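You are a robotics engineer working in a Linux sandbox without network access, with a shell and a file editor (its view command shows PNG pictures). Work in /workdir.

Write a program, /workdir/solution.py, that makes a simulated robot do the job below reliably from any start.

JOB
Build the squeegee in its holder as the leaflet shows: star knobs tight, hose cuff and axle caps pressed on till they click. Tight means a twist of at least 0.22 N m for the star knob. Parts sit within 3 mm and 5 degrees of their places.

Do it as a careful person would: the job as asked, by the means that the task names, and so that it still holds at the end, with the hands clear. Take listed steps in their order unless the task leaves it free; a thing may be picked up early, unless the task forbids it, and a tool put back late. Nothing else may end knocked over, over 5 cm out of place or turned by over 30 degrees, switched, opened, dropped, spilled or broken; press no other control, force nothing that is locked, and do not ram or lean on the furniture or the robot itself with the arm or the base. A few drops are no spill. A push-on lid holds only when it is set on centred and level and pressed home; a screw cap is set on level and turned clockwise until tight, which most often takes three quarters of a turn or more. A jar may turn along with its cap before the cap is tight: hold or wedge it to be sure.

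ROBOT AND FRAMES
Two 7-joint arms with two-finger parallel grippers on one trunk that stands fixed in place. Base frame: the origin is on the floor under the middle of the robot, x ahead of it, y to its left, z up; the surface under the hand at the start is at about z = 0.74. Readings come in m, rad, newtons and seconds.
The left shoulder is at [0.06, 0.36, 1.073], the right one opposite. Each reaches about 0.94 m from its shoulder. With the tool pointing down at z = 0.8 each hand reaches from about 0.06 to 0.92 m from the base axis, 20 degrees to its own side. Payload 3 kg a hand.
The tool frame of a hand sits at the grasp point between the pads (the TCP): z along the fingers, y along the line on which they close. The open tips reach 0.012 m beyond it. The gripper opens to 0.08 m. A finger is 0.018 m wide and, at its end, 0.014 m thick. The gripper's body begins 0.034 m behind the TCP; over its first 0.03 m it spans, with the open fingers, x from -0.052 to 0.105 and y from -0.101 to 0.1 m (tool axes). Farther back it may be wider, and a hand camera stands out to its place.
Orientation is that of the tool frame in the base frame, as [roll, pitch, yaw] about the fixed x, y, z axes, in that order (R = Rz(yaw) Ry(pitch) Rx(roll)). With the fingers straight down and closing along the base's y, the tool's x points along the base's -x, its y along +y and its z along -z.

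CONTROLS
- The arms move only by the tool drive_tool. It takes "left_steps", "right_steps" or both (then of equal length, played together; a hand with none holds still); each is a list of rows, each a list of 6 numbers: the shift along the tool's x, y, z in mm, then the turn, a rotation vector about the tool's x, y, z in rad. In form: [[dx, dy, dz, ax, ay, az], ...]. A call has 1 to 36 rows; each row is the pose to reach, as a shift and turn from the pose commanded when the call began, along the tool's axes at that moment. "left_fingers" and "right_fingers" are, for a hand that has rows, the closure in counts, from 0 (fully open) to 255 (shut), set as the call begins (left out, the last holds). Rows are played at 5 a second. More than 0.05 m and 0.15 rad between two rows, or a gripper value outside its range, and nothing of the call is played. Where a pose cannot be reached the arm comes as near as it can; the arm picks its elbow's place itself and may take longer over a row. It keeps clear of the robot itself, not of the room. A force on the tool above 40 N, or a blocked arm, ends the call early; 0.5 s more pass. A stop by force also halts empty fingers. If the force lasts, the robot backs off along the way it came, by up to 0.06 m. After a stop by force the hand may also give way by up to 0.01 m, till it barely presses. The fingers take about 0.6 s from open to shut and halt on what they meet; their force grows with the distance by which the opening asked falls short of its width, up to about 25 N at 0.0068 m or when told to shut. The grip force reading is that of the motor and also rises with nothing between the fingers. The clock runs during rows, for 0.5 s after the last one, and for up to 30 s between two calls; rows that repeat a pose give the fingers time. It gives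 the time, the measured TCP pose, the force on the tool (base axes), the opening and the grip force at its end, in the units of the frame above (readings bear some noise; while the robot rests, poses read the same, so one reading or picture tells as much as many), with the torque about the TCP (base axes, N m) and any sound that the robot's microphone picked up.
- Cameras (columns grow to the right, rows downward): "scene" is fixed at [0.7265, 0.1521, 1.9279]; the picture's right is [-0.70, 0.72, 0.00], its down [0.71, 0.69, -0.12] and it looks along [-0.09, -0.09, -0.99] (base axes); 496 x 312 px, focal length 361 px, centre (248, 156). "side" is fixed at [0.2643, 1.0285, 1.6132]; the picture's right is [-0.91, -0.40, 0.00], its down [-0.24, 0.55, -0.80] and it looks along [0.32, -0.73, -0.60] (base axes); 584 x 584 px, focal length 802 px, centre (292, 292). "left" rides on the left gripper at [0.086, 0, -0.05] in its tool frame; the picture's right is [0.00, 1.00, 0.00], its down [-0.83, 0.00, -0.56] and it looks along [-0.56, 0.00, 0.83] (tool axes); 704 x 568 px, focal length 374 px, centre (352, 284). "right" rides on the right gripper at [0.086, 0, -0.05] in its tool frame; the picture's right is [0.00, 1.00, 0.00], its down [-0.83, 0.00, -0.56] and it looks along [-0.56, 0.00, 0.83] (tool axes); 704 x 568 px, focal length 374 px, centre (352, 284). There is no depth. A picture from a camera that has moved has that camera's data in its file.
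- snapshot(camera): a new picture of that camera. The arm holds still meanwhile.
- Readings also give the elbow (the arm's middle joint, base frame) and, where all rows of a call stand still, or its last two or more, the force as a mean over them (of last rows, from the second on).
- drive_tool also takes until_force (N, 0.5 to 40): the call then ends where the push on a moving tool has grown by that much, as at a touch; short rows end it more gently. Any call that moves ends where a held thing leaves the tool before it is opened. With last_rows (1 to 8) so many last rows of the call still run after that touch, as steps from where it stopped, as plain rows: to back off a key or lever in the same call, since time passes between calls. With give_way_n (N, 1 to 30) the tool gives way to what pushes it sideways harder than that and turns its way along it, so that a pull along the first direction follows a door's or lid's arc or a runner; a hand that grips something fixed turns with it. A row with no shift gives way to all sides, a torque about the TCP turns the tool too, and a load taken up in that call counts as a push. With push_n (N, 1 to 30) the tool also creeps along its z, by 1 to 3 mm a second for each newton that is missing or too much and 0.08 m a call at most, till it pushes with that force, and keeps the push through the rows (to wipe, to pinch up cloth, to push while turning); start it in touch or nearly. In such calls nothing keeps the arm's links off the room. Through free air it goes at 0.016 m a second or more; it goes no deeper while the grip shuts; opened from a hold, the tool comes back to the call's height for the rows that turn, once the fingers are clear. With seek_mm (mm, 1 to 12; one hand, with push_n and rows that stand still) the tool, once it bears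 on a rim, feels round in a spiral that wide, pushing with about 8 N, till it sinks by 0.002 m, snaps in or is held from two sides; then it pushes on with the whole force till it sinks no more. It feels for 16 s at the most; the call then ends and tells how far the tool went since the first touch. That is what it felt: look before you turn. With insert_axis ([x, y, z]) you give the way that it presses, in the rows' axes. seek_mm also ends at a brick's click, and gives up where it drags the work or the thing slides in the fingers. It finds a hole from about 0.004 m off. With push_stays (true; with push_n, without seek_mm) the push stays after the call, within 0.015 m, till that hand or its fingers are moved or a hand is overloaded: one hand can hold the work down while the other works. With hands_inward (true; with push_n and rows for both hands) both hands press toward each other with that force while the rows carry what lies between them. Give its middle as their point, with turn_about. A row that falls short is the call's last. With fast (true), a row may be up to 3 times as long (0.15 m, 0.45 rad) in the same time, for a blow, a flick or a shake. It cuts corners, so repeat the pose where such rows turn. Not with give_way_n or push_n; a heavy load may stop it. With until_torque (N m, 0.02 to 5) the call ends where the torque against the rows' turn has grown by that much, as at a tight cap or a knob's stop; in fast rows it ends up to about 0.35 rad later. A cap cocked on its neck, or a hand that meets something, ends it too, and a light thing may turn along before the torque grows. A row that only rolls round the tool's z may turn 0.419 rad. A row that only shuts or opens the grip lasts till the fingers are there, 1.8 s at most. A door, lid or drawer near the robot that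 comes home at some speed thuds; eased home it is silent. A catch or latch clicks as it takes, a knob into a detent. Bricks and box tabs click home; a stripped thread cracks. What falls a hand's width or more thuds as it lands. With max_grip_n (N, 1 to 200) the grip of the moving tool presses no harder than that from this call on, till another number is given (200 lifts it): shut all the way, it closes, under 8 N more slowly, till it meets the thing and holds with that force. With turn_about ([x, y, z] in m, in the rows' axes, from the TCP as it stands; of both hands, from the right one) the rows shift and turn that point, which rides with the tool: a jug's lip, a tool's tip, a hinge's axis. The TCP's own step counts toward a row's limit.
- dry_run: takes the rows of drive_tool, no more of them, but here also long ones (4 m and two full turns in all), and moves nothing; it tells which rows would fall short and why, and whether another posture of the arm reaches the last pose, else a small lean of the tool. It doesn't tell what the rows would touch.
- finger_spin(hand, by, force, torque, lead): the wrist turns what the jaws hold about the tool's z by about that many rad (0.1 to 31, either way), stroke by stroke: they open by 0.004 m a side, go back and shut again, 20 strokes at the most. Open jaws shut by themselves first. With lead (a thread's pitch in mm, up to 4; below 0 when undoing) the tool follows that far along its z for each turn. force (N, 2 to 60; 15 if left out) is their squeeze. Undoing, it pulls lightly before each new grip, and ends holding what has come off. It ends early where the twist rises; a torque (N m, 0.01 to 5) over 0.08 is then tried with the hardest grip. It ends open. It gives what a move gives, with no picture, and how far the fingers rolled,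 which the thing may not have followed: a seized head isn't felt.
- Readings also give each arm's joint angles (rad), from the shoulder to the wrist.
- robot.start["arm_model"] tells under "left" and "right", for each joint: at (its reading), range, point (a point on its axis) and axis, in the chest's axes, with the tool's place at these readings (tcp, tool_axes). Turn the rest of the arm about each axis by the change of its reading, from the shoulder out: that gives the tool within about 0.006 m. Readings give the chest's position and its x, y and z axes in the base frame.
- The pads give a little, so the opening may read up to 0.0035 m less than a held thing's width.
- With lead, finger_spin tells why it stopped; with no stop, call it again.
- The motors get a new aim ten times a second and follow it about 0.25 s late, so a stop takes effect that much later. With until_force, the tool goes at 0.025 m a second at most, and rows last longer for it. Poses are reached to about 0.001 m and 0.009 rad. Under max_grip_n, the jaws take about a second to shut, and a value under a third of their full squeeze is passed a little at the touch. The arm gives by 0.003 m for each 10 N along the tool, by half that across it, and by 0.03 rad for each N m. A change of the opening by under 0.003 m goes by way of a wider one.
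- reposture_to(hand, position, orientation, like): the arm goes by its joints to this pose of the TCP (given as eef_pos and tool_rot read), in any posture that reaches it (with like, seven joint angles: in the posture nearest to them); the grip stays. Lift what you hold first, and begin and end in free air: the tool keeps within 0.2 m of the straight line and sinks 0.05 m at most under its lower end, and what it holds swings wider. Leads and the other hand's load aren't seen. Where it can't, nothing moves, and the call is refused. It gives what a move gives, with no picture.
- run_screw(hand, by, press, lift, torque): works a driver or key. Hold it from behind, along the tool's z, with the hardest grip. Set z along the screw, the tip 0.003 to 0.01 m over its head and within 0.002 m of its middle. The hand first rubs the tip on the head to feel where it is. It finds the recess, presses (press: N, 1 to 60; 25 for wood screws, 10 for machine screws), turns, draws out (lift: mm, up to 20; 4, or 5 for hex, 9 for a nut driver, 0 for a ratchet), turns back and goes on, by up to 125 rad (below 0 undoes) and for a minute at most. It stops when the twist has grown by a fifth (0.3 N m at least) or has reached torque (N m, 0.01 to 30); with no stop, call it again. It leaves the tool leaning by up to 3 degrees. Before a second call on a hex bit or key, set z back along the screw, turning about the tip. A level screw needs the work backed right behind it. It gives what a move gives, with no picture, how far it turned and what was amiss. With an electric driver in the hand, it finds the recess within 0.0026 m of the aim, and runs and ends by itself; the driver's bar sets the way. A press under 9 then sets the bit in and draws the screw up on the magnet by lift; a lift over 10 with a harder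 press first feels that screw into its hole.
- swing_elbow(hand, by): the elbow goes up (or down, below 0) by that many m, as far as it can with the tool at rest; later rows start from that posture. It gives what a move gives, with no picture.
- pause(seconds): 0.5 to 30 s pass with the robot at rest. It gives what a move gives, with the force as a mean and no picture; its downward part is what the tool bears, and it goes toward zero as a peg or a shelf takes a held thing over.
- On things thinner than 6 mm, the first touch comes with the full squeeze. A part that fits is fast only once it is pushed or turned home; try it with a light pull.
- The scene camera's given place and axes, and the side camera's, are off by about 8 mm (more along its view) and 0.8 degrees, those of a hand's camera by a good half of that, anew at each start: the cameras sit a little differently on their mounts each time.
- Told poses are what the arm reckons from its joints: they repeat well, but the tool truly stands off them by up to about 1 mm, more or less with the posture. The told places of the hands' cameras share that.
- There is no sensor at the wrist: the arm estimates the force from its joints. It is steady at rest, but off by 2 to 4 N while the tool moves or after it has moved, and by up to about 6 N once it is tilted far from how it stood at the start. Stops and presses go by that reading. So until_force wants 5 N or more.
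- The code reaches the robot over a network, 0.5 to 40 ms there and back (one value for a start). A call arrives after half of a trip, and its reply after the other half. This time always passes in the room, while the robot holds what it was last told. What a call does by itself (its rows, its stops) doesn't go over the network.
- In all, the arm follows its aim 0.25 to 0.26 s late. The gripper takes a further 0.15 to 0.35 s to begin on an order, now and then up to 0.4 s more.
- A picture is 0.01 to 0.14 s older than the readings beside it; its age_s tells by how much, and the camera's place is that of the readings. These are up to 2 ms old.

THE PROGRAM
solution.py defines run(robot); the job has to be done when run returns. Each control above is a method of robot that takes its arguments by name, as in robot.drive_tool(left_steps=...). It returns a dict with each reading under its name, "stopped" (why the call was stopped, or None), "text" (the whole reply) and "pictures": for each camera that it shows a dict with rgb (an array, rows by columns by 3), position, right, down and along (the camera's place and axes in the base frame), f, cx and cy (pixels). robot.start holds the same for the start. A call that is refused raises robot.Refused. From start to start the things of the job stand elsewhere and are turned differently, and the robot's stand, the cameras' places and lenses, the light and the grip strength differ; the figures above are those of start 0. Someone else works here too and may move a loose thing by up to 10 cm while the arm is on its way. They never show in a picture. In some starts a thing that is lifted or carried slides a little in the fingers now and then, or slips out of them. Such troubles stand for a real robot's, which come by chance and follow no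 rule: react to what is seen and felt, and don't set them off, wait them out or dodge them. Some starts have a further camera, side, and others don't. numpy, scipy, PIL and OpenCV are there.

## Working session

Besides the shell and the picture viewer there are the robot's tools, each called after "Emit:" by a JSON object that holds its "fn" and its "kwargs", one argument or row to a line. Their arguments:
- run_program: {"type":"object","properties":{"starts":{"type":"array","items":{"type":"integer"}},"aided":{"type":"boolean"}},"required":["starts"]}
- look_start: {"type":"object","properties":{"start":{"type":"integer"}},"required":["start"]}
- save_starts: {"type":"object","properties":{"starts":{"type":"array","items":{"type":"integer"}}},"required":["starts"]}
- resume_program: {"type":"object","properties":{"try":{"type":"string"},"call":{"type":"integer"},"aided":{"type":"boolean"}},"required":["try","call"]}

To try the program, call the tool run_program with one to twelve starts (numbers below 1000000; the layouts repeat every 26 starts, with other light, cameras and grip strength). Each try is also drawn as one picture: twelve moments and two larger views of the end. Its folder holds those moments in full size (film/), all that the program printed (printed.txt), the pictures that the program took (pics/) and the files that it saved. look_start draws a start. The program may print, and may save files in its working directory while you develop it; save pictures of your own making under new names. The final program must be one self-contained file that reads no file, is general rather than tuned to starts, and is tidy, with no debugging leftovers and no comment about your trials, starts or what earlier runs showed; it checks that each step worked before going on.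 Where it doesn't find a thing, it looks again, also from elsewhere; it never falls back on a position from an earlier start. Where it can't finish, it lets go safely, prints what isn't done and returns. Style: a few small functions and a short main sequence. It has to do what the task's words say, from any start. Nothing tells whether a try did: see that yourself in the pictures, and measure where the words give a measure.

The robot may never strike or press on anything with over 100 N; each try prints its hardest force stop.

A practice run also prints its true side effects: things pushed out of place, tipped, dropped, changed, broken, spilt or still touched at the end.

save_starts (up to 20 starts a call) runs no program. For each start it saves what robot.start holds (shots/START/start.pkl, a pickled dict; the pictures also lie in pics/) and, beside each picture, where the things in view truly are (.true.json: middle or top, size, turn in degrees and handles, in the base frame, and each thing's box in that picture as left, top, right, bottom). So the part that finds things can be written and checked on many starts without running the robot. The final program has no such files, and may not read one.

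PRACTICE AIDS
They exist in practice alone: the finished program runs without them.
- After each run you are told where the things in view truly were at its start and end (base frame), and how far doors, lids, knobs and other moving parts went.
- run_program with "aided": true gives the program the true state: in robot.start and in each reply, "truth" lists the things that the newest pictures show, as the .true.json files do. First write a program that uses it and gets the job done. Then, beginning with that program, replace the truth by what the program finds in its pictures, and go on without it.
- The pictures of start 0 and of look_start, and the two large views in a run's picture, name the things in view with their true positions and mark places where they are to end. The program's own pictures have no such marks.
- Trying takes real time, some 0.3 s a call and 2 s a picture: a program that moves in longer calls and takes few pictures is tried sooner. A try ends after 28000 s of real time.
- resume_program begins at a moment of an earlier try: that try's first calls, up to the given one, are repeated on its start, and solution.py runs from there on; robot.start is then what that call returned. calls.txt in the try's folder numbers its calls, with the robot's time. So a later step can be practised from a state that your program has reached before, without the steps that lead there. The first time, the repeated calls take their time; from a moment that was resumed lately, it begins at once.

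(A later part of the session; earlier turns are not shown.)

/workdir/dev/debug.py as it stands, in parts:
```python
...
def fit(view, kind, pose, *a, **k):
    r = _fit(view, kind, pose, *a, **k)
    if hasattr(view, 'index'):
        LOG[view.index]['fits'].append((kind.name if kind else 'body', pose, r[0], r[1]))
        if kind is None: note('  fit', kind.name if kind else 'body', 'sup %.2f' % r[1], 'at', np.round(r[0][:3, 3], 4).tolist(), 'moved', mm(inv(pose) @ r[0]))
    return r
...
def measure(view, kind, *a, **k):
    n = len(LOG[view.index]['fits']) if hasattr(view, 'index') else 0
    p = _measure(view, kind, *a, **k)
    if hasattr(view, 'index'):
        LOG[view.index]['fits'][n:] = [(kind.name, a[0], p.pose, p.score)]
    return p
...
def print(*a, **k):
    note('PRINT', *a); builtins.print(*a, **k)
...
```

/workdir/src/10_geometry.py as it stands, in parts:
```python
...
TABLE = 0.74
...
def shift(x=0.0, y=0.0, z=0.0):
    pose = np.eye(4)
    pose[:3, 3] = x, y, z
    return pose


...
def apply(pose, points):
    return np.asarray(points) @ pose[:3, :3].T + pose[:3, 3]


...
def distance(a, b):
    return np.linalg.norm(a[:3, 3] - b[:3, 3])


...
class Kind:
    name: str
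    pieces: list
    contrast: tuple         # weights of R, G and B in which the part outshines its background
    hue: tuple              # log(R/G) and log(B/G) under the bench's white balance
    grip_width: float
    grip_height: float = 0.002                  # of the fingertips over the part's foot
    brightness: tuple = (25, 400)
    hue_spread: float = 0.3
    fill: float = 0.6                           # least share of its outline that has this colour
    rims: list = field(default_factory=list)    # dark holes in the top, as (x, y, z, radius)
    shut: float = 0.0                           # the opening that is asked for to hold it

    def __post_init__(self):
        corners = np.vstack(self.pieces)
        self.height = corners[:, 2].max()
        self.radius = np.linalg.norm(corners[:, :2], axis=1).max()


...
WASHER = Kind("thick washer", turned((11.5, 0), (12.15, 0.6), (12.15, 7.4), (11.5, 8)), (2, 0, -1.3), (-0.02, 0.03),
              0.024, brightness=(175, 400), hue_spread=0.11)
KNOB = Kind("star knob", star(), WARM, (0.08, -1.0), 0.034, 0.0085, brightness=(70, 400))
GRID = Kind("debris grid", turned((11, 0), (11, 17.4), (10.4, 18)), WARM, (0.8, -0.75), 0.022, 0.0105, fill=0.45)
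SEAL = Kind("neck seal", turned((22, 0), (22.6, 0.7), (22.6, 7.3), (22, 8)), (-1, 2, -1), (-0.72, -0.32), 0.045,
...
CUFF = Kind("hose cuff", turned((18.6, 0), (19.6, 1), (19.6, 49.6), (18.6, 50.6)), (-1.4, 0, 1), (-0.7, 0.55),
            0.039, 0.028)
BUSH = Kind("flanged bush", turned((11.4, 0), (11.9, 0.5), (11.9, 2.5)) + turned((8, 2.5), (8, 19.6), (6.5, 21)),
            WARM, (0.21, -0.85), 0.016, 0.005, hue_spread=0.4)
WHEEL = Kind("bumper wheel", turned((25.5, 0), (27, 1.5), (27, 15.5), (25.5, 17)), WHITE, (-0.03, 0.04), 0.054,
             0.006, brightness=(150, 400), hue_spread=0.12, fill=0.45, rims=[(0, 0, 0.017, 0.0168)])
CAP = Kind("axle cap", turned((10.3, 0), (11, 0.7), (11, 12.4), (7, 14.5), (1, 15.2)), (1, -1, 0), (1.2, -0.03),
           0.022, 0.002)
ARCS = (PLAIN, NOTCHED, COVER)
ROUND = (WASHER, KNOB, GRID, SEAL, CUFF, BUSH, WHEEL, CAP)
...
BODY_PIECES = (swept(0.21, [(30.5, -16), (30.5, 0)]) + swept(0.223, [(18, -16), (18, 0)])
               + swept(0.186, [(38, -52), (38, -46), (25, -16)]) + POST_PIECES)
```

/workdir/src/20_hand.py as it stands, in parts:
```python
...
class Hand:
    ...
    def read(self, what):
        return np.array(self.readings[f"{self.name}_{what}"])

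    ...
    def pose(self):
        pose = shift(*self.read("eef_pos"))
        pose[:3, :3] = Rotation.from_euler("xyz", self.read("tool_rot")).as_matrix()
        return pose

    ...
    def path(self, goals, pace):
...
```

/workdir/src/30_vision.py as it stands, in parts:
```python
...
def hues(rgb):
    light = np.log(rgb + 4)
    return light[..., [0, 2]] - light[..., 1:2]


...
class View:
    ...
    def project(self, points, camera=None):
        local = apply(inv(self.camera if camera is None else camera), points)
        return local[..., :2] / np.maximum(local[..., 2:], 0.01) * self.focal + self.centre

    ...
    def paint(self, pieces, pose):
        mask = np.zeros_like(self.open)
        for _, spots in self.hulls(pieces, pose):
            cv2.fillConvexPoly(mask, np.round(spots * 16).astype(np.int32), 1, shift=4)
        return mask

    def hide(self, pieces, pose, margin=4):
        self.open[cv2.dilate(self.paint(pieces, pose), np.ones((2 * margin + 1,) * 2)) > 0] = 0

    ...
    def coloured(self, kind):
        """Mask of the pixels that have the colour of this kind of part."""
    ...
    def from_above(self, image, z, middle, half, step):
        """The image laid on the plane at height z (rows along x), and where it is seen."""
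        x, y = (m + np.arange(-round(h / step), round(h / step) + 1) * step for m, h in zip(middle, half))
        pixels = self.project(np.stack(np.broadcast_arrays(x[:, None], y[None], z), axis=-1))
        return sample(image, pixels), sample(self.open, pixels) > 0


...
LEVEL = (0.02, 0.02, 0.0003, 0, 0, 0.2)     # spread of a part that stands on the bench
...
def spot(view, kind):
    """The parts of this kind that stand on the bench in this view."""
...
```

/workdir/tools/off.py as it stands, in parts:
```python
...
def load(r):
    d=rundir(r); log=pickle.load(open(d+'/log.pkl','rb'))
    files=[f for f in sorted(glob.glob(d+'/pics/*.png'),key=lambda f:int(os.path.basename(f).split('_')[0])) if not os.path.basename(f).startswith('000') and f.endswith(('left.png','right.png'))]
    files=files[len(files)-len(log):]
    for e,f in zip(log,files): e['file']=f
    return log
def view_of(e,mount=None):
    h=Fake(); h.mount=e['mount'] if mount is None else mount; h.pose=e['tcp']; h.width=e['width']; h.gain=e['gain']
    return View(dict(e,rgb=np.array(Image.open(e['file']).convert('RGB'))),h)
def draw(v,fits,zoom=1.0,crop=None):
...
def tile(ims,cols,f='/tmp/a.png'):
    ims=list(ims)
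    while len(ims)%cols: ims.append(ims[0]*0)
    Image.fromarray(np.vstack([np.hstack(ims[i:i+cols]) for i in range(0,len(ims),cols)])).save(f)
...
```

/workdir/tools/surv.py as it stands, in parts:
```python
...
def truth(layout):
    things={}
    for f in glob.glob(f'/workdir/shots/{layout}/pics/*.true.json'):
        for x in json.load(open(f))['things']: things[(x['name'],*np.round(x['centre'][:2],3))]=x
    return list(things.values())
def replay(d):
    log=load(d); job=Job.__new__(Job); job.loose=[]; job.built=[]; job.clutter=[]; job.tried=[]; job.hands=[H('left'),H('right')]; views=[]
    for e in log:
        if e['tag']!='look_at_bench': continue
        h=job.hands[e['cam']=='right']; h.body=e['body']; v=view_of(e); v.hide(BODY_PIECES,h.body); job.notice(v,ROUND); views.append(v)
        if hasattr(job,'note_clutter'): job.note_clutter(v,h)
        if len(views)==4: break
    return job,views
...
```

```bash
cd /workdir && cat tools/off.py tools/surv.py tools/ik.py build.sh res.sh tools/tr.sh; ls runs dev tools; ls runs/020_* | head -40
```

```text
"""offline access to the program's code and to the views of a run"""
import glob,pickle,sys,os,json
from PIL import Image
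exec(''.join(open(f).read() for f in sorted(glob.glob('/workdir/src/*.py'))))
np.set_printoptions(precision=4,suppress=True,linewidth=200)
KINDS={k.name:k for k in (PLAIN,NOTCHED,COVER)+ROUND}
def mm(p): return np.round(untwist(p)*1000,1).tolist()
class Fake: pass
def rundir(r):
    r=str(r)
    return r if os.path.isdir(r) and '/' in r else sorted(glob.glob(f'/workdir/runs/{int(r):03d}_*'))[0]
def load(r):
    d=rundir(r); log=pickle.load(open(d+'/log.pkl','rb'))
    files=[f for f in sorted(glob.glob(d+'/pics/*.png'),key=lambda f:int(os.path.basename(f).split('_')[0])) if not os.path.basename(f).startswith('000') and f.endswith(('left.png','right.png'))]
    files=files[len(files)-len(log):]
    for e,f in zip(log,files): e['file']=f
    return log
def view_of(e,mount=None):
    h=Fake(); h.mount=e['mount'] if mount is None else mount; h.pose=e['tcp']; h.width=e['width']; h.gain=e['gain']
    return View(dict(e,rgb=np.array(Image.open(e['file']).convert('RGB'))),h)
def draw(v,fits,zoom=1.0,crop=None):
    im=np.clip(v.rgb,0,255).astype(np.uint8)
    M=np.array([[zoom,0,0],[0,zoom,0]],float); size=(int(704*zoom),int(568*zoom))
    if crop is not None: M[:,2]=crop[2]/2-zoom*np.array(crop[:2]); size=(crop[2],crop[2])
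    im=cv2.warpAffine(im,M,size,flags=cv2.INTER_CUBIC) if zoom>=1 or crop is not None else cv2.resize(im,size,interpolation=cv2.INTER_AREA)
    for name,pose in fits:
        k=KINDS.get(name); p,n=(outline if k else slot_edges)(v,k,pose); uv=v.project(apply(pose,p)); uv=uv[v.shows(uv)]
        for q in np.round(uv@M[:,:2].T+M[:,2]).astype(int):
            if 0<=q[0]<size[0]-1 and 0<=q[1]<size[1]-1: im[q[1]:q[1]+1+(zoom>=.7),q[0]:q[0]+1+(zoom>=.7)]=(255,0,255) if k else (0,255,0)
    return im
def tile(ims,cols,f='/tmp/a.png'):
    ims=list(ims)
    while len(ims)%cols: ims.append(ims[0]*0)
    Image.fromarray(np.vstack([np.hstack(ims[i:i+cols]) for i in range(0,len(ims),cols)])).save(f)
if __name__=='__main__':
    log=load(sys.argv[1]); cols=int(sys.argv[2]); zoom=float(sys.argv[3]); idx=[]
    for a in sys.argv[4:]: idx+=list(range(*map(int,a.split(':')))) if ':' in a else [int(a)]
    ims=[]
    for i in idx or range(len(log)):
        if i>=len(log): break
        e=log[i]; v=view_of(e); last={}
        for n,_,p,s in e['fits']: last[n]=p
        crop=None
        if zoom>1.5:
            ps=[(n,p) for n,p in last.items() if n!='body']
            crop=(*(v.project(apply(ps[-1][1],[0,0,KINDS[ps[-1][0]].height/2])) if ps else (352,400)),int(os.environ.get('SZ',360)))
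        im=draw(v,last.items(),zoom,crop); cv2.putText(im,f"{i} {e['tag']}",(4,16),0,0.5,(255,0,255),2); ims.append(im)
    tile(ims,cols)
"""replays the survey's scans of runs offline and compares with the truth"""
import sys; sys.path.insert(0,'/workdir/tools')
from ik import *
def truth(layout):
    things={}
    for f in glob.glob(f'/workdir/shots/{layout}/pics/*.true.json'):
        for x in json.load(open(f))['things']: things[(x['name'],*np.round(x['centre'][:2],3))]=x
    return list(things.values())
def replay(d):
    log=load(d); job=Job.__new__(Job); job.loose=[]; job.built=[]; job.clutter=[]; job.tried=[]; job.hands=[H('left'),H('right')]; views=[]
    for e in log:
        if e['tag']!='look_at_bench': continue
        h=job.hands[e['cam']=='right']; h.body=e['body']; v=view_of(e); v.hide(BODY_PIECES,h.body); job.notice(v,ROUND); views.append(v)
        if hasattr(job,'note_clutter'): job.note_clutter(v,h)
        if len(views)==4: break
    return job,views
COUNT={WASHER:4,KNOB:4,GRID:1,SEAL:1,CUFF:1,BUSH:2,WHEEL:2,CAP:2}
if __name__=='__main__':
    for d in sys.argv[1:]:
        layout=int(d.split('start')[1])%26; job,views=replay(os.path.abspath(d)); out=[]; errs=[]
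        for t in truth(layout):
            k=KINDS[t['name']]
            if k in ARCS: continue
            e=min([np.hypot(*(p.pose[:2,3]-t['centre'][:2])) for p in job.loose if p.kind is k],default=1)
            if e>0.006:
                sc=[round(float(measure(v,k,shift(*t['centre'][:2],TABLE)).score),2) for v in views]
                out.append((k.name.split()[-1],t['centre'][:2],sc))
            else: errs.append(e)
        cnt={k.name.split()[-1]:sum(p.kind is k for p in job.loose)-n for k,n in COUNT.items()}
        print(layout,len(job.loose),{k:v for k,v in cnt.items() if v},out,'err %.1f'%(max(errs)*1000),'min',sorted((round(float(p.score),2),p.kind.name.split()[-1]) for p in job.loose)[:2])
        pickle.dump(([h.body for h in job.hands],[(p.kind.name,p.pose,p.score) for p in job.loose],job.clutter),open(f'/workdir/dev/layout_{layout}.pkl','wb'))
import sys; sys.path.insert(0,'/workdir/tools')
from off import *
ST=pickle.load(open('/workdir/shots/20/start.pkl','rb'))
def fk(side,q):
    m=ST['arm_model'][side]; T=np.eye(4)
    for p,a,q0,qq in zip(m['point'],m['axis'],m['at'],q):
        T=T@shift(*p)@turn(*(np.array(a)*(qq-q0)))@shift(*-np.array(p))
    E=shift(*m['tcp']); E[:3,:3]=np.array(m['tool_axes']).T
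    return shift(*ST['chest position'])@T@E
def ik(side,pose,q3,q0=None):
    m=ST['arm_model'][side]; q0=np.array(m['at']) if q0 is None else q0
    f=lambda q: np.r_[untwist(inv(pose)@fk(side,q))*[10,10,10,1,1,1], q[2]-q3, 1e-3*(q-q0)]
    r=least_squares(f,q0); return r.x, np.abs(r.fun[:6]).max()
class H(Hand):
    def __init__(s,name,body=None):
        s.name=name; s.side=1 if name=='left' else -1; s.shoulder=np.array([0.06,0.36*s.side,1.073]); s.body=body
if __name__=='__main__':
    h=H('left')
    for x in (0.643,0.596):
        pose=shift(x,0.068,TABLE)@arc_grip(h,0.098,0.0445,0.0092,roll=0.7); print(pose[:3,3])
        for q3 in (-0.8,-0.4,0,0.4,0.8): print(q3,*ik('left',pose,q3))
#!/bin/bash
# build.sh final | build.sh [before-hooks file] ; DEV='python line' is appended after the hooks
cd /workdir
if [ "$1" = final ]; then cat src/*.py > solution.py
else cat src/*.py "$@" dev/debug.py > solution.py; echo "$DEV" >> solution.py; fi
python3 -m py_compile solution.py
#!/bin/bash
# res.sh RUNDIR CALL 'code' : builds a solution that goes on from a mark
cd /workdir
python3 - "$1" "$2" "$3" <<'P'
import sys,pickle,base64
run,call,code=sys.argv[1:]
open('/tmp/r.py','w').write('\n\ndef run(robot):\n    job = restore(robot, "%s")\n'%base64.b64encode(open(f'runs/{run}/state_{call}.pkl','rb').read()).decode()+''.join('    '+l+'\n' for l in code.split('\n')))
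P
./build.sh /tmp/r.py
#!/bin/bash
# tools/tr.sh RUNDIR [from-call] : compact trace
d=$(ls -d /workdir/runs/$(printf %03d $1 2>/dev/null)_* 2>/dev/null | head -1); [ -d /workdir/runs/$1 ] && d=/workdir/runs/$1
awk -v a=${2:-0} -v b=${3:-99999} '{c=substr($2,2)+0; if ($1 !~ /^\[/ || (c>=a && c<=b)) print}' $d/trace.txt | sed -e 's/np.float64//g' -e 's/, /,/g' | cut -c1-${W:-260}
dev:
debug.py
e1.py
e2.py
e3.py
e4.py
layout_0.pkl
layout_12.pkl
layout_19.pkl
layout_20.pkl
layout_22.pkl
layout_24.pkl
layout_25.pkl
layout_3.pkl
layout_4.pkl
layout_6.pkl
layout_8.pkl
layout_9.pkl
lib0.py
t1.py
t2.py
t3.py

runs:
003_start0
004_start0
005_start0
006_start0
007_start0
007_start13
008_start0
009_start0
009_start13
010_start0
010_start13
011_start13
012_start13
013_start13
014_start13
015_start13
016_start13
017_start13
018_start1
018_start2
018_start3
018_start4
018_start5
018_start6
018_start7
018_start8
019_start0
019_start1
019_start12
019_start2
019_start3
019_start8
020_start0
020_start12
020_start19
020_start20
020_start22
020_start24
020_start25
020_start29
020_start30
020_start32
020_start34
020_start9

tools:
ba.py
edge.py
geo.py
ik.py
m.py
meas.py
off.py
sheet.py
surv.py
tr.sh
runs/020_start0:
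calls.txt
film
film.png
log.pkl
pics
printed.txt
solution.py
state_111.pkl
state_128.pkl
state_143.pkl
state_158.pkl
state_239.pkl
state_29.pkl
state_44.pkl
state_59.pkl
state_82.pkl
state_97.pkl
trace.txt

runs/020_start12:
calls.txt
film
film.png
log.pkl
pics
printed.txt
solution.py
state_113.pkl
state_127.pkl
state_141.pkl
state_157.pkl
state_173.pkl
state_29.pkl
state_44.pkl
state_59.pkl
state_97.pkl
trace.txt

runs/020_start19:
```

View /workdir/start0/pics/000_side.png

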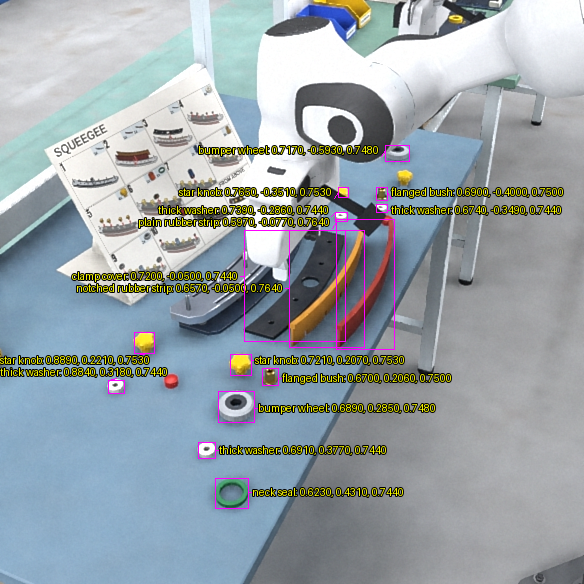

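```bash
cd /workdir && cat > /tmp/s1.py <<'E'
import sys; sys.path.insert(0,'/workdir/tools')
from surv import *
import surv
ims=[]
for d,name,xy in (('020_start25',BUSH,None),('020_start30',KNOB,None),('020_start32',KNOB,None),('020_start34',GRID,None),('020_start19',WASHER,None)):
    layout=int(d.split('start')[1])%26
    job,views=replay('/workdir/runs/'+d)
    for t in truth(layout):
        k=KINDS[t['name']]
        if k is not name: continue
        e=min([np.hypot(*(p.pose[:2,3]-t['centre'][:2])) for p in job.loose if p.kind is k],default=1)
        if e<0.006: continue
        P=shift(*t['centre'][:2],TABLE)
        for v in views:
            uv=v.project(apply(P,[0,0,0.01]))
            if not (0<uv[0]<704 and 0<uv[1]<568): continue
            m=measure(v,k,P); sp=spot(v,k)
            print(d,k.name,t['centre'][:2],'meas %.2f'%m.score,'spot',[(np.round(p.pose[:2,3]-P[:2,3],3).tolist(),round(float(p.score),2)) for p in sp if distance(p.pose,P)<.04],'loose near',[(p.kind.name,round(float(p.score),2)) for p in job.loose if distance(p.pose,P)<.04])
            ims.append(draw(v,[(k.name,m.pose)],3,(*uv,240)))
tile(ims,5)
E
python3 /tmp/s1.py
```

```text
020_start25 flanged bush [0.804, 0.434] meas 0.85 spot [] loose near []
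020_start25 flanged bush [0.804, 0.434] meas 0.31 spot [] loose near []
020_start32 star knob [0.828, 0.396] meas 0.10 spot [] loose near []
020_start34 debris grid [0.735, -0.273] meas 0.42 spot [] loose near []
020_start34 debris grid [0.735, -0.273] meas 0.68 spot [] loose near []
020_start19 thick washer [0.62, -0.048] meas 0.38 spot [] loose near []
020_start19 thick washer [0.62, -0.048] meas 0.00 spot [] loose near []
```

View /tmp/a.png

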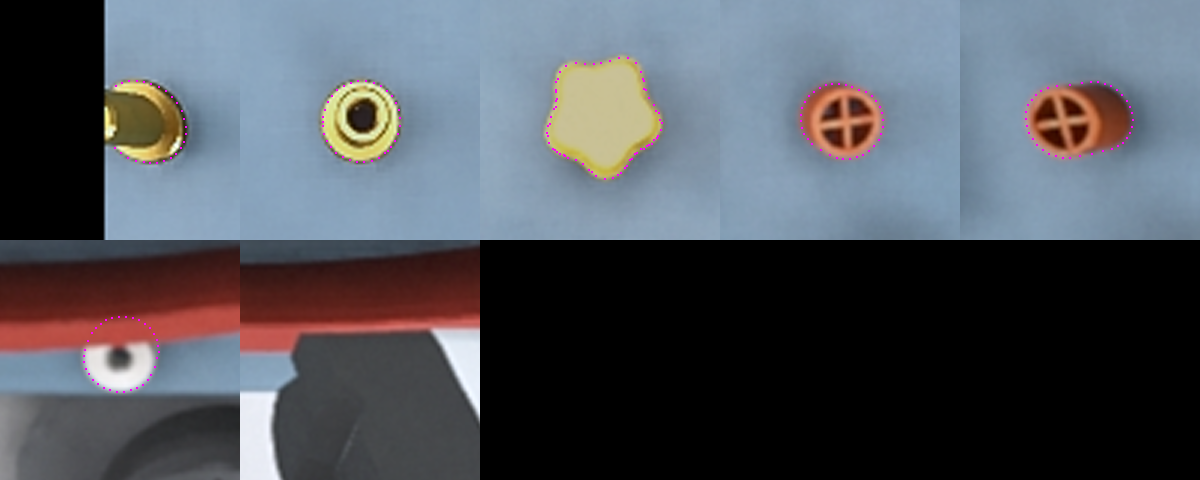

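```bash
cd /workdir && cat > /tmp/s2.py <<'E'
import sys; sys.path.insert(0,'/workdir/tools')
from surv import *
import collections
S=collections.defaultdict(list)
for d in sorted(glob.glob('/workdir/runs/020_*'))+sorted(glob.glob('/workdir/runs/019_*')):
    layout=int(d.split('start')[1])%26
    log=load(d); views=[]
    for e in log:
        if e['tag']!='look_at_bench': continue
        v=view_of(e); v.hide(BODY_PIECES,e['body']); views.append(v)
        if len(views)==4: break
    for t in truth(layout):
        k=KINDS[t['name']]
        if k in ARCS: continue
        P=shift(*t['centre'][:2],TABLE)
        for v in views:
            uv=v.project(apply(P,[0,0,0.01]))
            if not (30<uv[0]<674 and 30<uv[1]<538): continue
            try: pose,sup=fit(v,k,P,LEVEL)
            except Setback: continue
            if sup<0.5: continue
            m=cv2.erode(v.paint(k.pieces,pose),np.ones((3,3)))&v.open
            rgb=cv2.GaussianBlur(v.rgb,(0,0),0.8)[m>0]
            if len(rgb)<30: continue
            h=hues(rgb)@[1,1j]; w=complex(*k.hue)
            S[k.name].append((np.percentile(abs(h),[20,50]),np.percentile(np.angle(h/w),[10,50,90]),np.percentile(rgb.mean(1),[20,80]),np.mean(v.coloured(k)[m>0])))
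for n,L in S.items():
    A=np.array([np.r_[a,b,c,d] for a,b,c,d in L])
    print(n,len(A)); print('  cols: sat20 sat50 ang10 ang50 ang90 l20 l80 fill'); print(np.round(np.percentile(A,[0,10,50,90,100],axis=0),2))
E
python3 /tmp/s2.py
```

```text
thick washer 123
  cols: sat20 sat50 ang10 ang50 ang90 l20 l80 fill
[[  0.     0.01  -2.76  -2.42  -0.21 108.56 188.66   0.  ]
 [  0.01   0.02  -1.3   -0.47   0.23 128.22 204.72   0.63]
 [  0.04   0.04  -0.04   0.08   0.54 169.87 235.73   0.77]
 [  0.06   0.07   0.27   0.47   1.21 199.01 254.97   0.85]
 [  0.16   0.17   0.49   1.92   2.52 242.24 287.35   0.93]]
flanged bush 63
  cols: sat20 sat50 ang10 ang50 ang90 l20 l80 fill
[[  0.18   0.34  -0.47  -0.33  -0.    62.1   78.6    0.23]
 [  0.38   0.56  -0.22  -0.04   0.05  69.39 108.55   0.59]
 [  0.49   0.66  -0.08   0.02   0.07  77.84 139.53   0.78]
 [  0.57   0.72  -0.01   0.05   0.12  91.24 181.36   0.84]
 [  0.6    0.76   0.03   0.08   0.19 112.5  209.95   0.91]]
bumper wheel 65
  cols: sat20 sat50 ang10 ang50 ang90 l20 l80 fill
[[  0.02   0.03  -2.7   -0.25   0.02  78.76 175.85   0.  ]
 [  0.06   0.07  -0.25  -0.1    0.07  87.4  192.63   0.52]
 [  0.06   0.08  -0.16  -0.03   0.13  96.94 207.35   0.56]
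 [  0.08   0.1   -0.08   0.04   0.17 111.68 219.43   0.59]
 [  0.2    0.21  -0.02   0.07   0.4  123.01 250.8    0.61]]
neck seal 24
  cols: sat20 sat50 ang10 ang50 ang90 l20 l80 fill
[[  0.2    0.49  -1.13  -0.37  -0.12  71.44 110.38   0.51]
 [  0.23   0.53  -1.11  -0.19  -0.02  79.93 113.71   0.52]
 [  0.24   0.64  -1.04  -0.1    0.02  94.5  118.43   0.57]
 [  0.29   0.73  -1.02  -0.06   0.04 101.28 128.34   0.63]
 [  0.37   0.79  -0.98  -0.03   0.04 122.48 150.91   0.64]]
debris grid 33
  cols: sat20 sat50 ang10 ang50 ang90 l20 l80 fill
[[  0.37   0.52  -0.16   0.03   0.26  45.48 109.82   0.08]
 [  0.48   0.58  -0.07   0.07   0.31  54.72 123.02   0.34]
 [  0.58   0.75   0.     0.12   0.38  67.87 129.96   0.75]
 [  0.66   0.83   0.12   0.21   0.45  84.92 138.43   0.82]
 [  0.67   0.89   0.24   0.35   0.56  92.04 142.38   0.83]]
star knob 52
  cols: sat20 sat50 ang10 ang50 ang90 l20 l80 fill
[[  0.34   0.36  -0.13  -0.12  -0.02 112.29 160.98   0.11]
 [  0.66   0.68  -0.1   -0.1    0.02 129.03 167.25   0.93]
 [  0.85   0.88  -0.02  -0.01   0.05 151.12 177.64   0.98]
 [  1.06   1.16   0.02   0.03   0.08 170.16 190.95   0.99]
 [  1.16   1.27   0.08   0.1    0.12 182.96 201.69   1.  ]]
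```

```bash
cd /workdir && python3 - <<'E'
import re
p='src/10_geometry.py'; s=open(p).read()
s=s.replace("WARM, (0.08, -1.0), 0.034","WARM, (0.04, -0.55), 0.034")
s=s.replace("WARM, (0.8, -0.75), 0.022, 0.0105, fill=0.45)","WARM, (0.6, -0.41), 0.022, 0.0105, hue_spread=0.34,\n            fill=0.45)")
s=s.replace("WARM, (0.21, -0.85), 0.016, 0.005, hue_spread=0.4)","WARM, (0.13, -0.52), 0.016, 0.005, hue_spread=0.4)")
s=s.replace("(1, -1, 0), (1.2, -0.03),","(1, -1, 0), (0.75, -0.02),")
s=s.replace("    hue: tuple              # log(R/G) and log(B/G) under the bench's white balance","    hue: tuple              # log(R/G) and log(B/G) under the bench's white balance, where it is pale")
open(p,'w').write(s)
E
python3 tools/surv.py runs/020_* 2>&1 | sed 's/np.float64//g'
```

```text
0 17 {} [] err 2.2 min [(0.53, 'cap'), (0.59, 'seal')]
12 16 {'cuff': -1} [] err 1.5 min [(0.56, 'bush'), (0.58, 'knob')]
19 16 {'washer': -1} [('washer', [0.62, -0.048], [0.38, 0.0, 0.0, 0.0])] err 1.7 min [(0.46, 'knob'), (0.51, 'knob')]
20 17 {} [] err 2.5 min [(0.47, 'cap'), (0.6, 'knob')]
22 17 {} [] err 1.3 min [(0.53, 'grid'), (0.54, 'washer')]
24 17 {} [] err 2.4 min [(0.53, 'washer'), (0.58, 'knob')]
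25 17 {} [] err 3.4 min [(0.46, 'cuff'), (0.54, 'washer')]
3 17 {} [] err 3.5 min [(0.5, 'washer'), (0.56, 'washer')]
4 16 {'knob': -1} [] err 1.4 min [(0.54, 'washer'), (0.63, 'bush')]
6 16 {'knob': -1} [('knob', [0.828, 0.396], [0.0, 0.0, 0.81, 0.41])] err 2.3 min [(0.5, 'cap'), (0.5, 'seal')]
8 17 {} [] err 2.1 min [(0.53, 'knob'), (0.53, 'wheel')]
9 17 {} [] err 4.0 min [(0.47, 'knob'), (0.5, 'wheel')]
```

```bash
cd /workdir && cat > /tmp/s3.py <<'E'
import sys; sys.path.insert(0,'/workdir/tools')
from surv import *
ims=[]
for d,k in (('020_start32',KNOB),('020_start30',KNOB),('020_start12',CUFF)):
    job,views=replay('/workdir/runs/'+d)
    for v in views:
        colour=v.coloured(k).astype(np.float32)
        step, middle, half = 0.002, np.array([0.77, 0.0]), np.array([0.26, 0.76])
        plan, _ = v.from_above(colour, TABLE + 0.7 * k.height, middle, half, step)
        size = round(k.radius / step / 0.9) | 1
        scores = cv2.GaussianBlur(plan, (0, 0), 0.7 * size) - cv2.GaussianBlur(plan, (0, 0), 1.6 * size)
        peaks = np.argwhere((scores > 0.07) & (scores == cv2.dilate(scores, np.ones((2 * size + 1,) * 2))))
        gs=[shift(*(middle - half + peak * step), TABLE) for peak in peaks]
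        ms=[measure(v,k,g) for g in gs]
        print(d,[(np.round(g[:2,3],3).tolist(),np.round(m.pose[:2,3],3).tolist(),round(float(m.score),2)) for g,m in zip(gs,ms)])
        im=draw(v,[(k.name,m.pose) for m in ms],0.5); ims.append(im)
tile(ims,4)
E
python3 /tmp/s3.py
```

```text
020_start32 [([0.604, -0.24], [0.6, -0.242], 0.11), ([0.66, -0.404], [0.66, -0.404], 0.65), ([0.75, -0.36], [0.749, -0.359], 0.68)]
020_start32 [([0.602, -0.246], [0.601, -0.245], 0.02), ([0.66, -0.402], [0.661, -0.403], 0.56), ([0.75, -0.358], [0.749, -0.358], 0.66)]
020_start32 [([0.602, -0.232], [0.6, -0.23], 0.06), ([0.634, -0.092], [0.638, -0.092], 0.09), ([0.634, -0.024], [0.637, -0.023], 0.08), ([0.652, -0.216], [0.658, -0.211], 0.1), ([0.672, 0.388], [0.676, 0.391], 0.15), ([0.69, 0.224], [0.691, 0.223], 0.66), ([0.824, 0.382], [0.824, 0.393], 0.17)]
020_start32 [([0.654, 0.076], [0.65, 0.078], 0.03), ([0.672, 0.398], [0.675, 0.395], 0.08), ([0.692, 0.222], [0.691, 0.223], 0.72), ([0.826, 0.394], [0.828, 0.396], 0.43)]
020_start30 [([0.634, -0.27], [0.638, -0.27], 0.09), ([0.676, -0.002], [0.68, 0.001], 0.04), ([0.676, 0.072], [0.682, 0.071], 0.1), ([0.692, 0.184], [0.697, 0.183], 0.08), ([0.728, -0.386], [0.725, -0.391], 0.12), ([0.812, -0.386], [0.812, -0.385], 0.72)]
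020_start30 [([0.728, -0.398], [0.728, -0.402], 0.12), ([0.81, -0.384], [0.811, -0.384], 0.64)]
020_start30 [([0.676, 0.04], [0.677, 0.04], 0.06), ([0.676, 0.26], [0.677, 0.259], 0.59), ([0.694, 0.164], [0.697, 0.167], 0.07), ([0.696, -0.142], [0.702, -0.142], 0.04), ([0.738, 0.272], [0.736, 0.278], 0.1), ([0.842, 0.326], [0.842, 0.326], 0.67)]
020_start30 [([0.676, 0.258], [0.677, 0.258], 0.75), ([0.738, 0.284], [0.742, 0.282], 0.09), ([0.842, 0.324], [0.842, 0.325], 0.66)]
020_start12 [([0.676, -0.236], [0.672, -0.232], 0.08)]
020_start12 [([0.672, -0.264], [0.672, -0.264], 0.06)]
020_start12 []
020_start12 []
```

View /tmp/a.png

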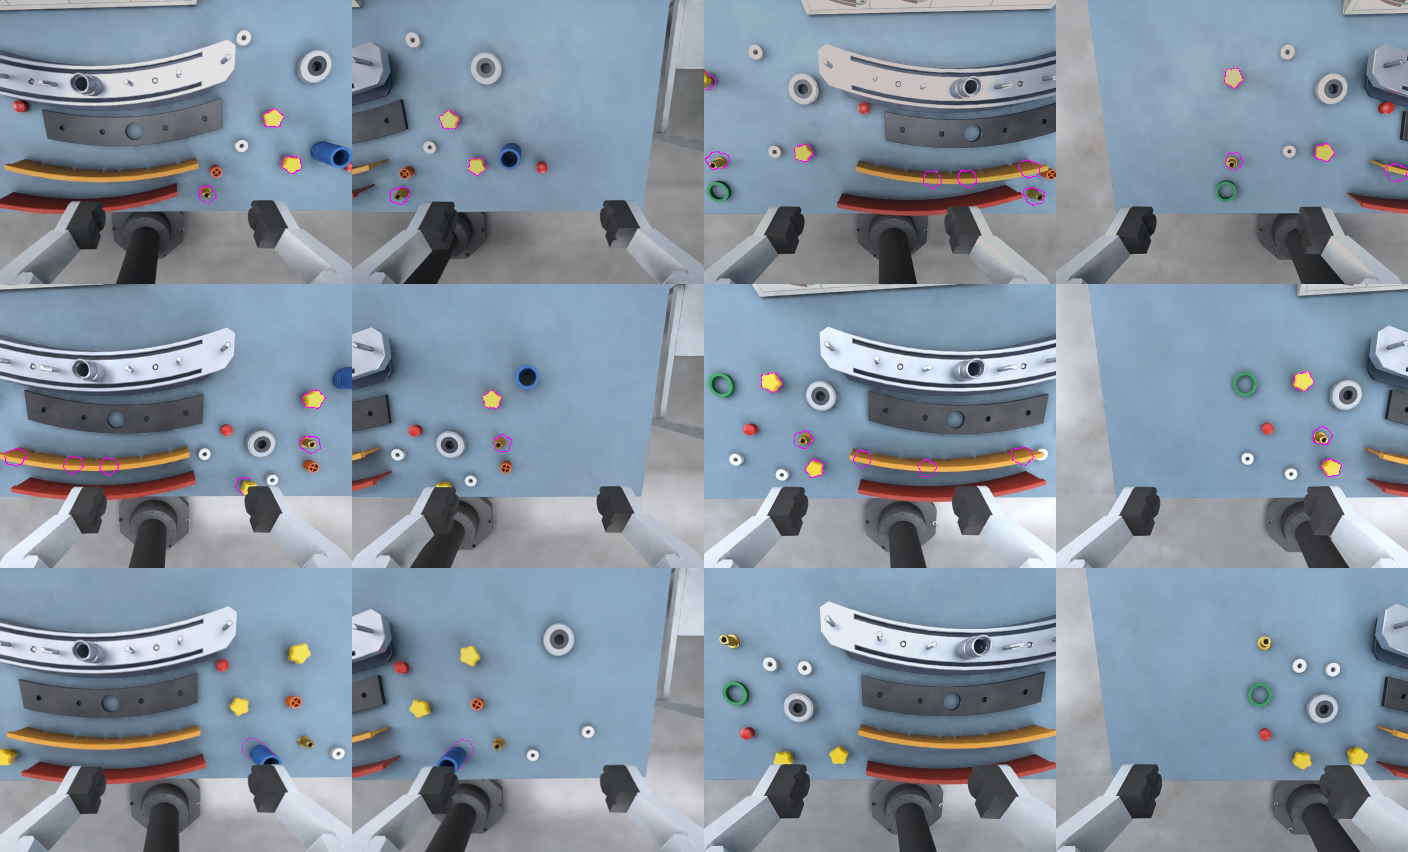

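```bash
cd /workdir && cat > /tmp/s4.py <<'E'
import sys; sys.path.insert(0,'/workdir/tools')
from surv import *
import off, collections
TP=collections.defaultdict(list); FP=collections.defaultdict(list)
for d in sorted(glob.glob('/workdir/runs/020_*')):
    job,views=replay(d)
    for v in views:
      for k in ROUND:
        colour=v.coloured(k).astype(np.float32)
        step, middle, half = 0.002, np.array([0.77, 0.0]), np.array([0.26, 0.76])
        plan, _ = v.from_above(colour, TABLE + 0.7 * k.height, middle, half, step)
        size = round(k.radius / step / 0.9) | 1
        scores = cv2.GaussianBlur(plan, (0, 0), 0.7 * size) - cv2.GaussianBlur(plan, (0, 0), 1.6 * size)
        peaks = np.argwhere((scores > 0.07) & (scores == cv2.dilate(scores, np.ones((2 * size + 1,) * 2))))
        for peak in peaks:
            m=measure(v,k,shift(*(middle - half + peak * step), TABLE))
            near=[p for p in job.loose if distance(p.pose,m.pose)<0.012]
            if any(p.kind is k for p in near): TP[k.name].append(round(float(m.score),2))
            elif m.score>0.2: FP[k.name].append((round(float(m.score),2),d[-2:],np.round(m.pose[:2,3],2).tolist(),near and near[0].kind.name.split()[-1]))
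for k in ROUND:
    print(k.name,'TP',np.percentile(TP[k.name],[0,5,10,25,50,90]).round(2),'FP',sorted(FP[k.name])[::-1][:7])
E
python3 /tmp/s4.py
```

```text
thick washer TP [0.32 0.44 0.47 0.58 0.71 0.86] FP [(0.36, '19', [0.62, -0.05], []), (0.27, '24', [1.01, 0.03], []), (0.25, '29', [0.96, 0.27], []), (0.23, '32', [0.95, 0.2], [])]
star knob TP [0.14 0.46 0.54 0.59 0.66 0.75] FP [(0.43, '32', [0.83, 0.4], []), (0.39, '24', [0.64, 0.39], 'bush'), (0.27, '25', [0.8, 0.43], 'bush')]
debris grid TP [0.19 0.43 0.53 0.56 0.66 0.75] FP []
neck seal TP [0.4  0.43 0.45 0.5  0.62 0.8 ] FP []
hose cuff TP [0.1  0.19 0.22 0.32 0.76 0.89] FP []
flanged bush TP [0.06 0.15 0.26 0.65 0.74 0.84] FP [(0.25, '12', [0.66, 0.25], 'knob'), (0.21, '24', [0.82, -0.29], 'knob')]
bumper wheel TP [0.46 0.49 0.53 0.6  0.65 0.77] FP []
axle cap TP [0.01 0.24 0.44 0.55 0.67 0.81] FP [(0.26, 't0', [0.78, -0.26], 'grid')]
```

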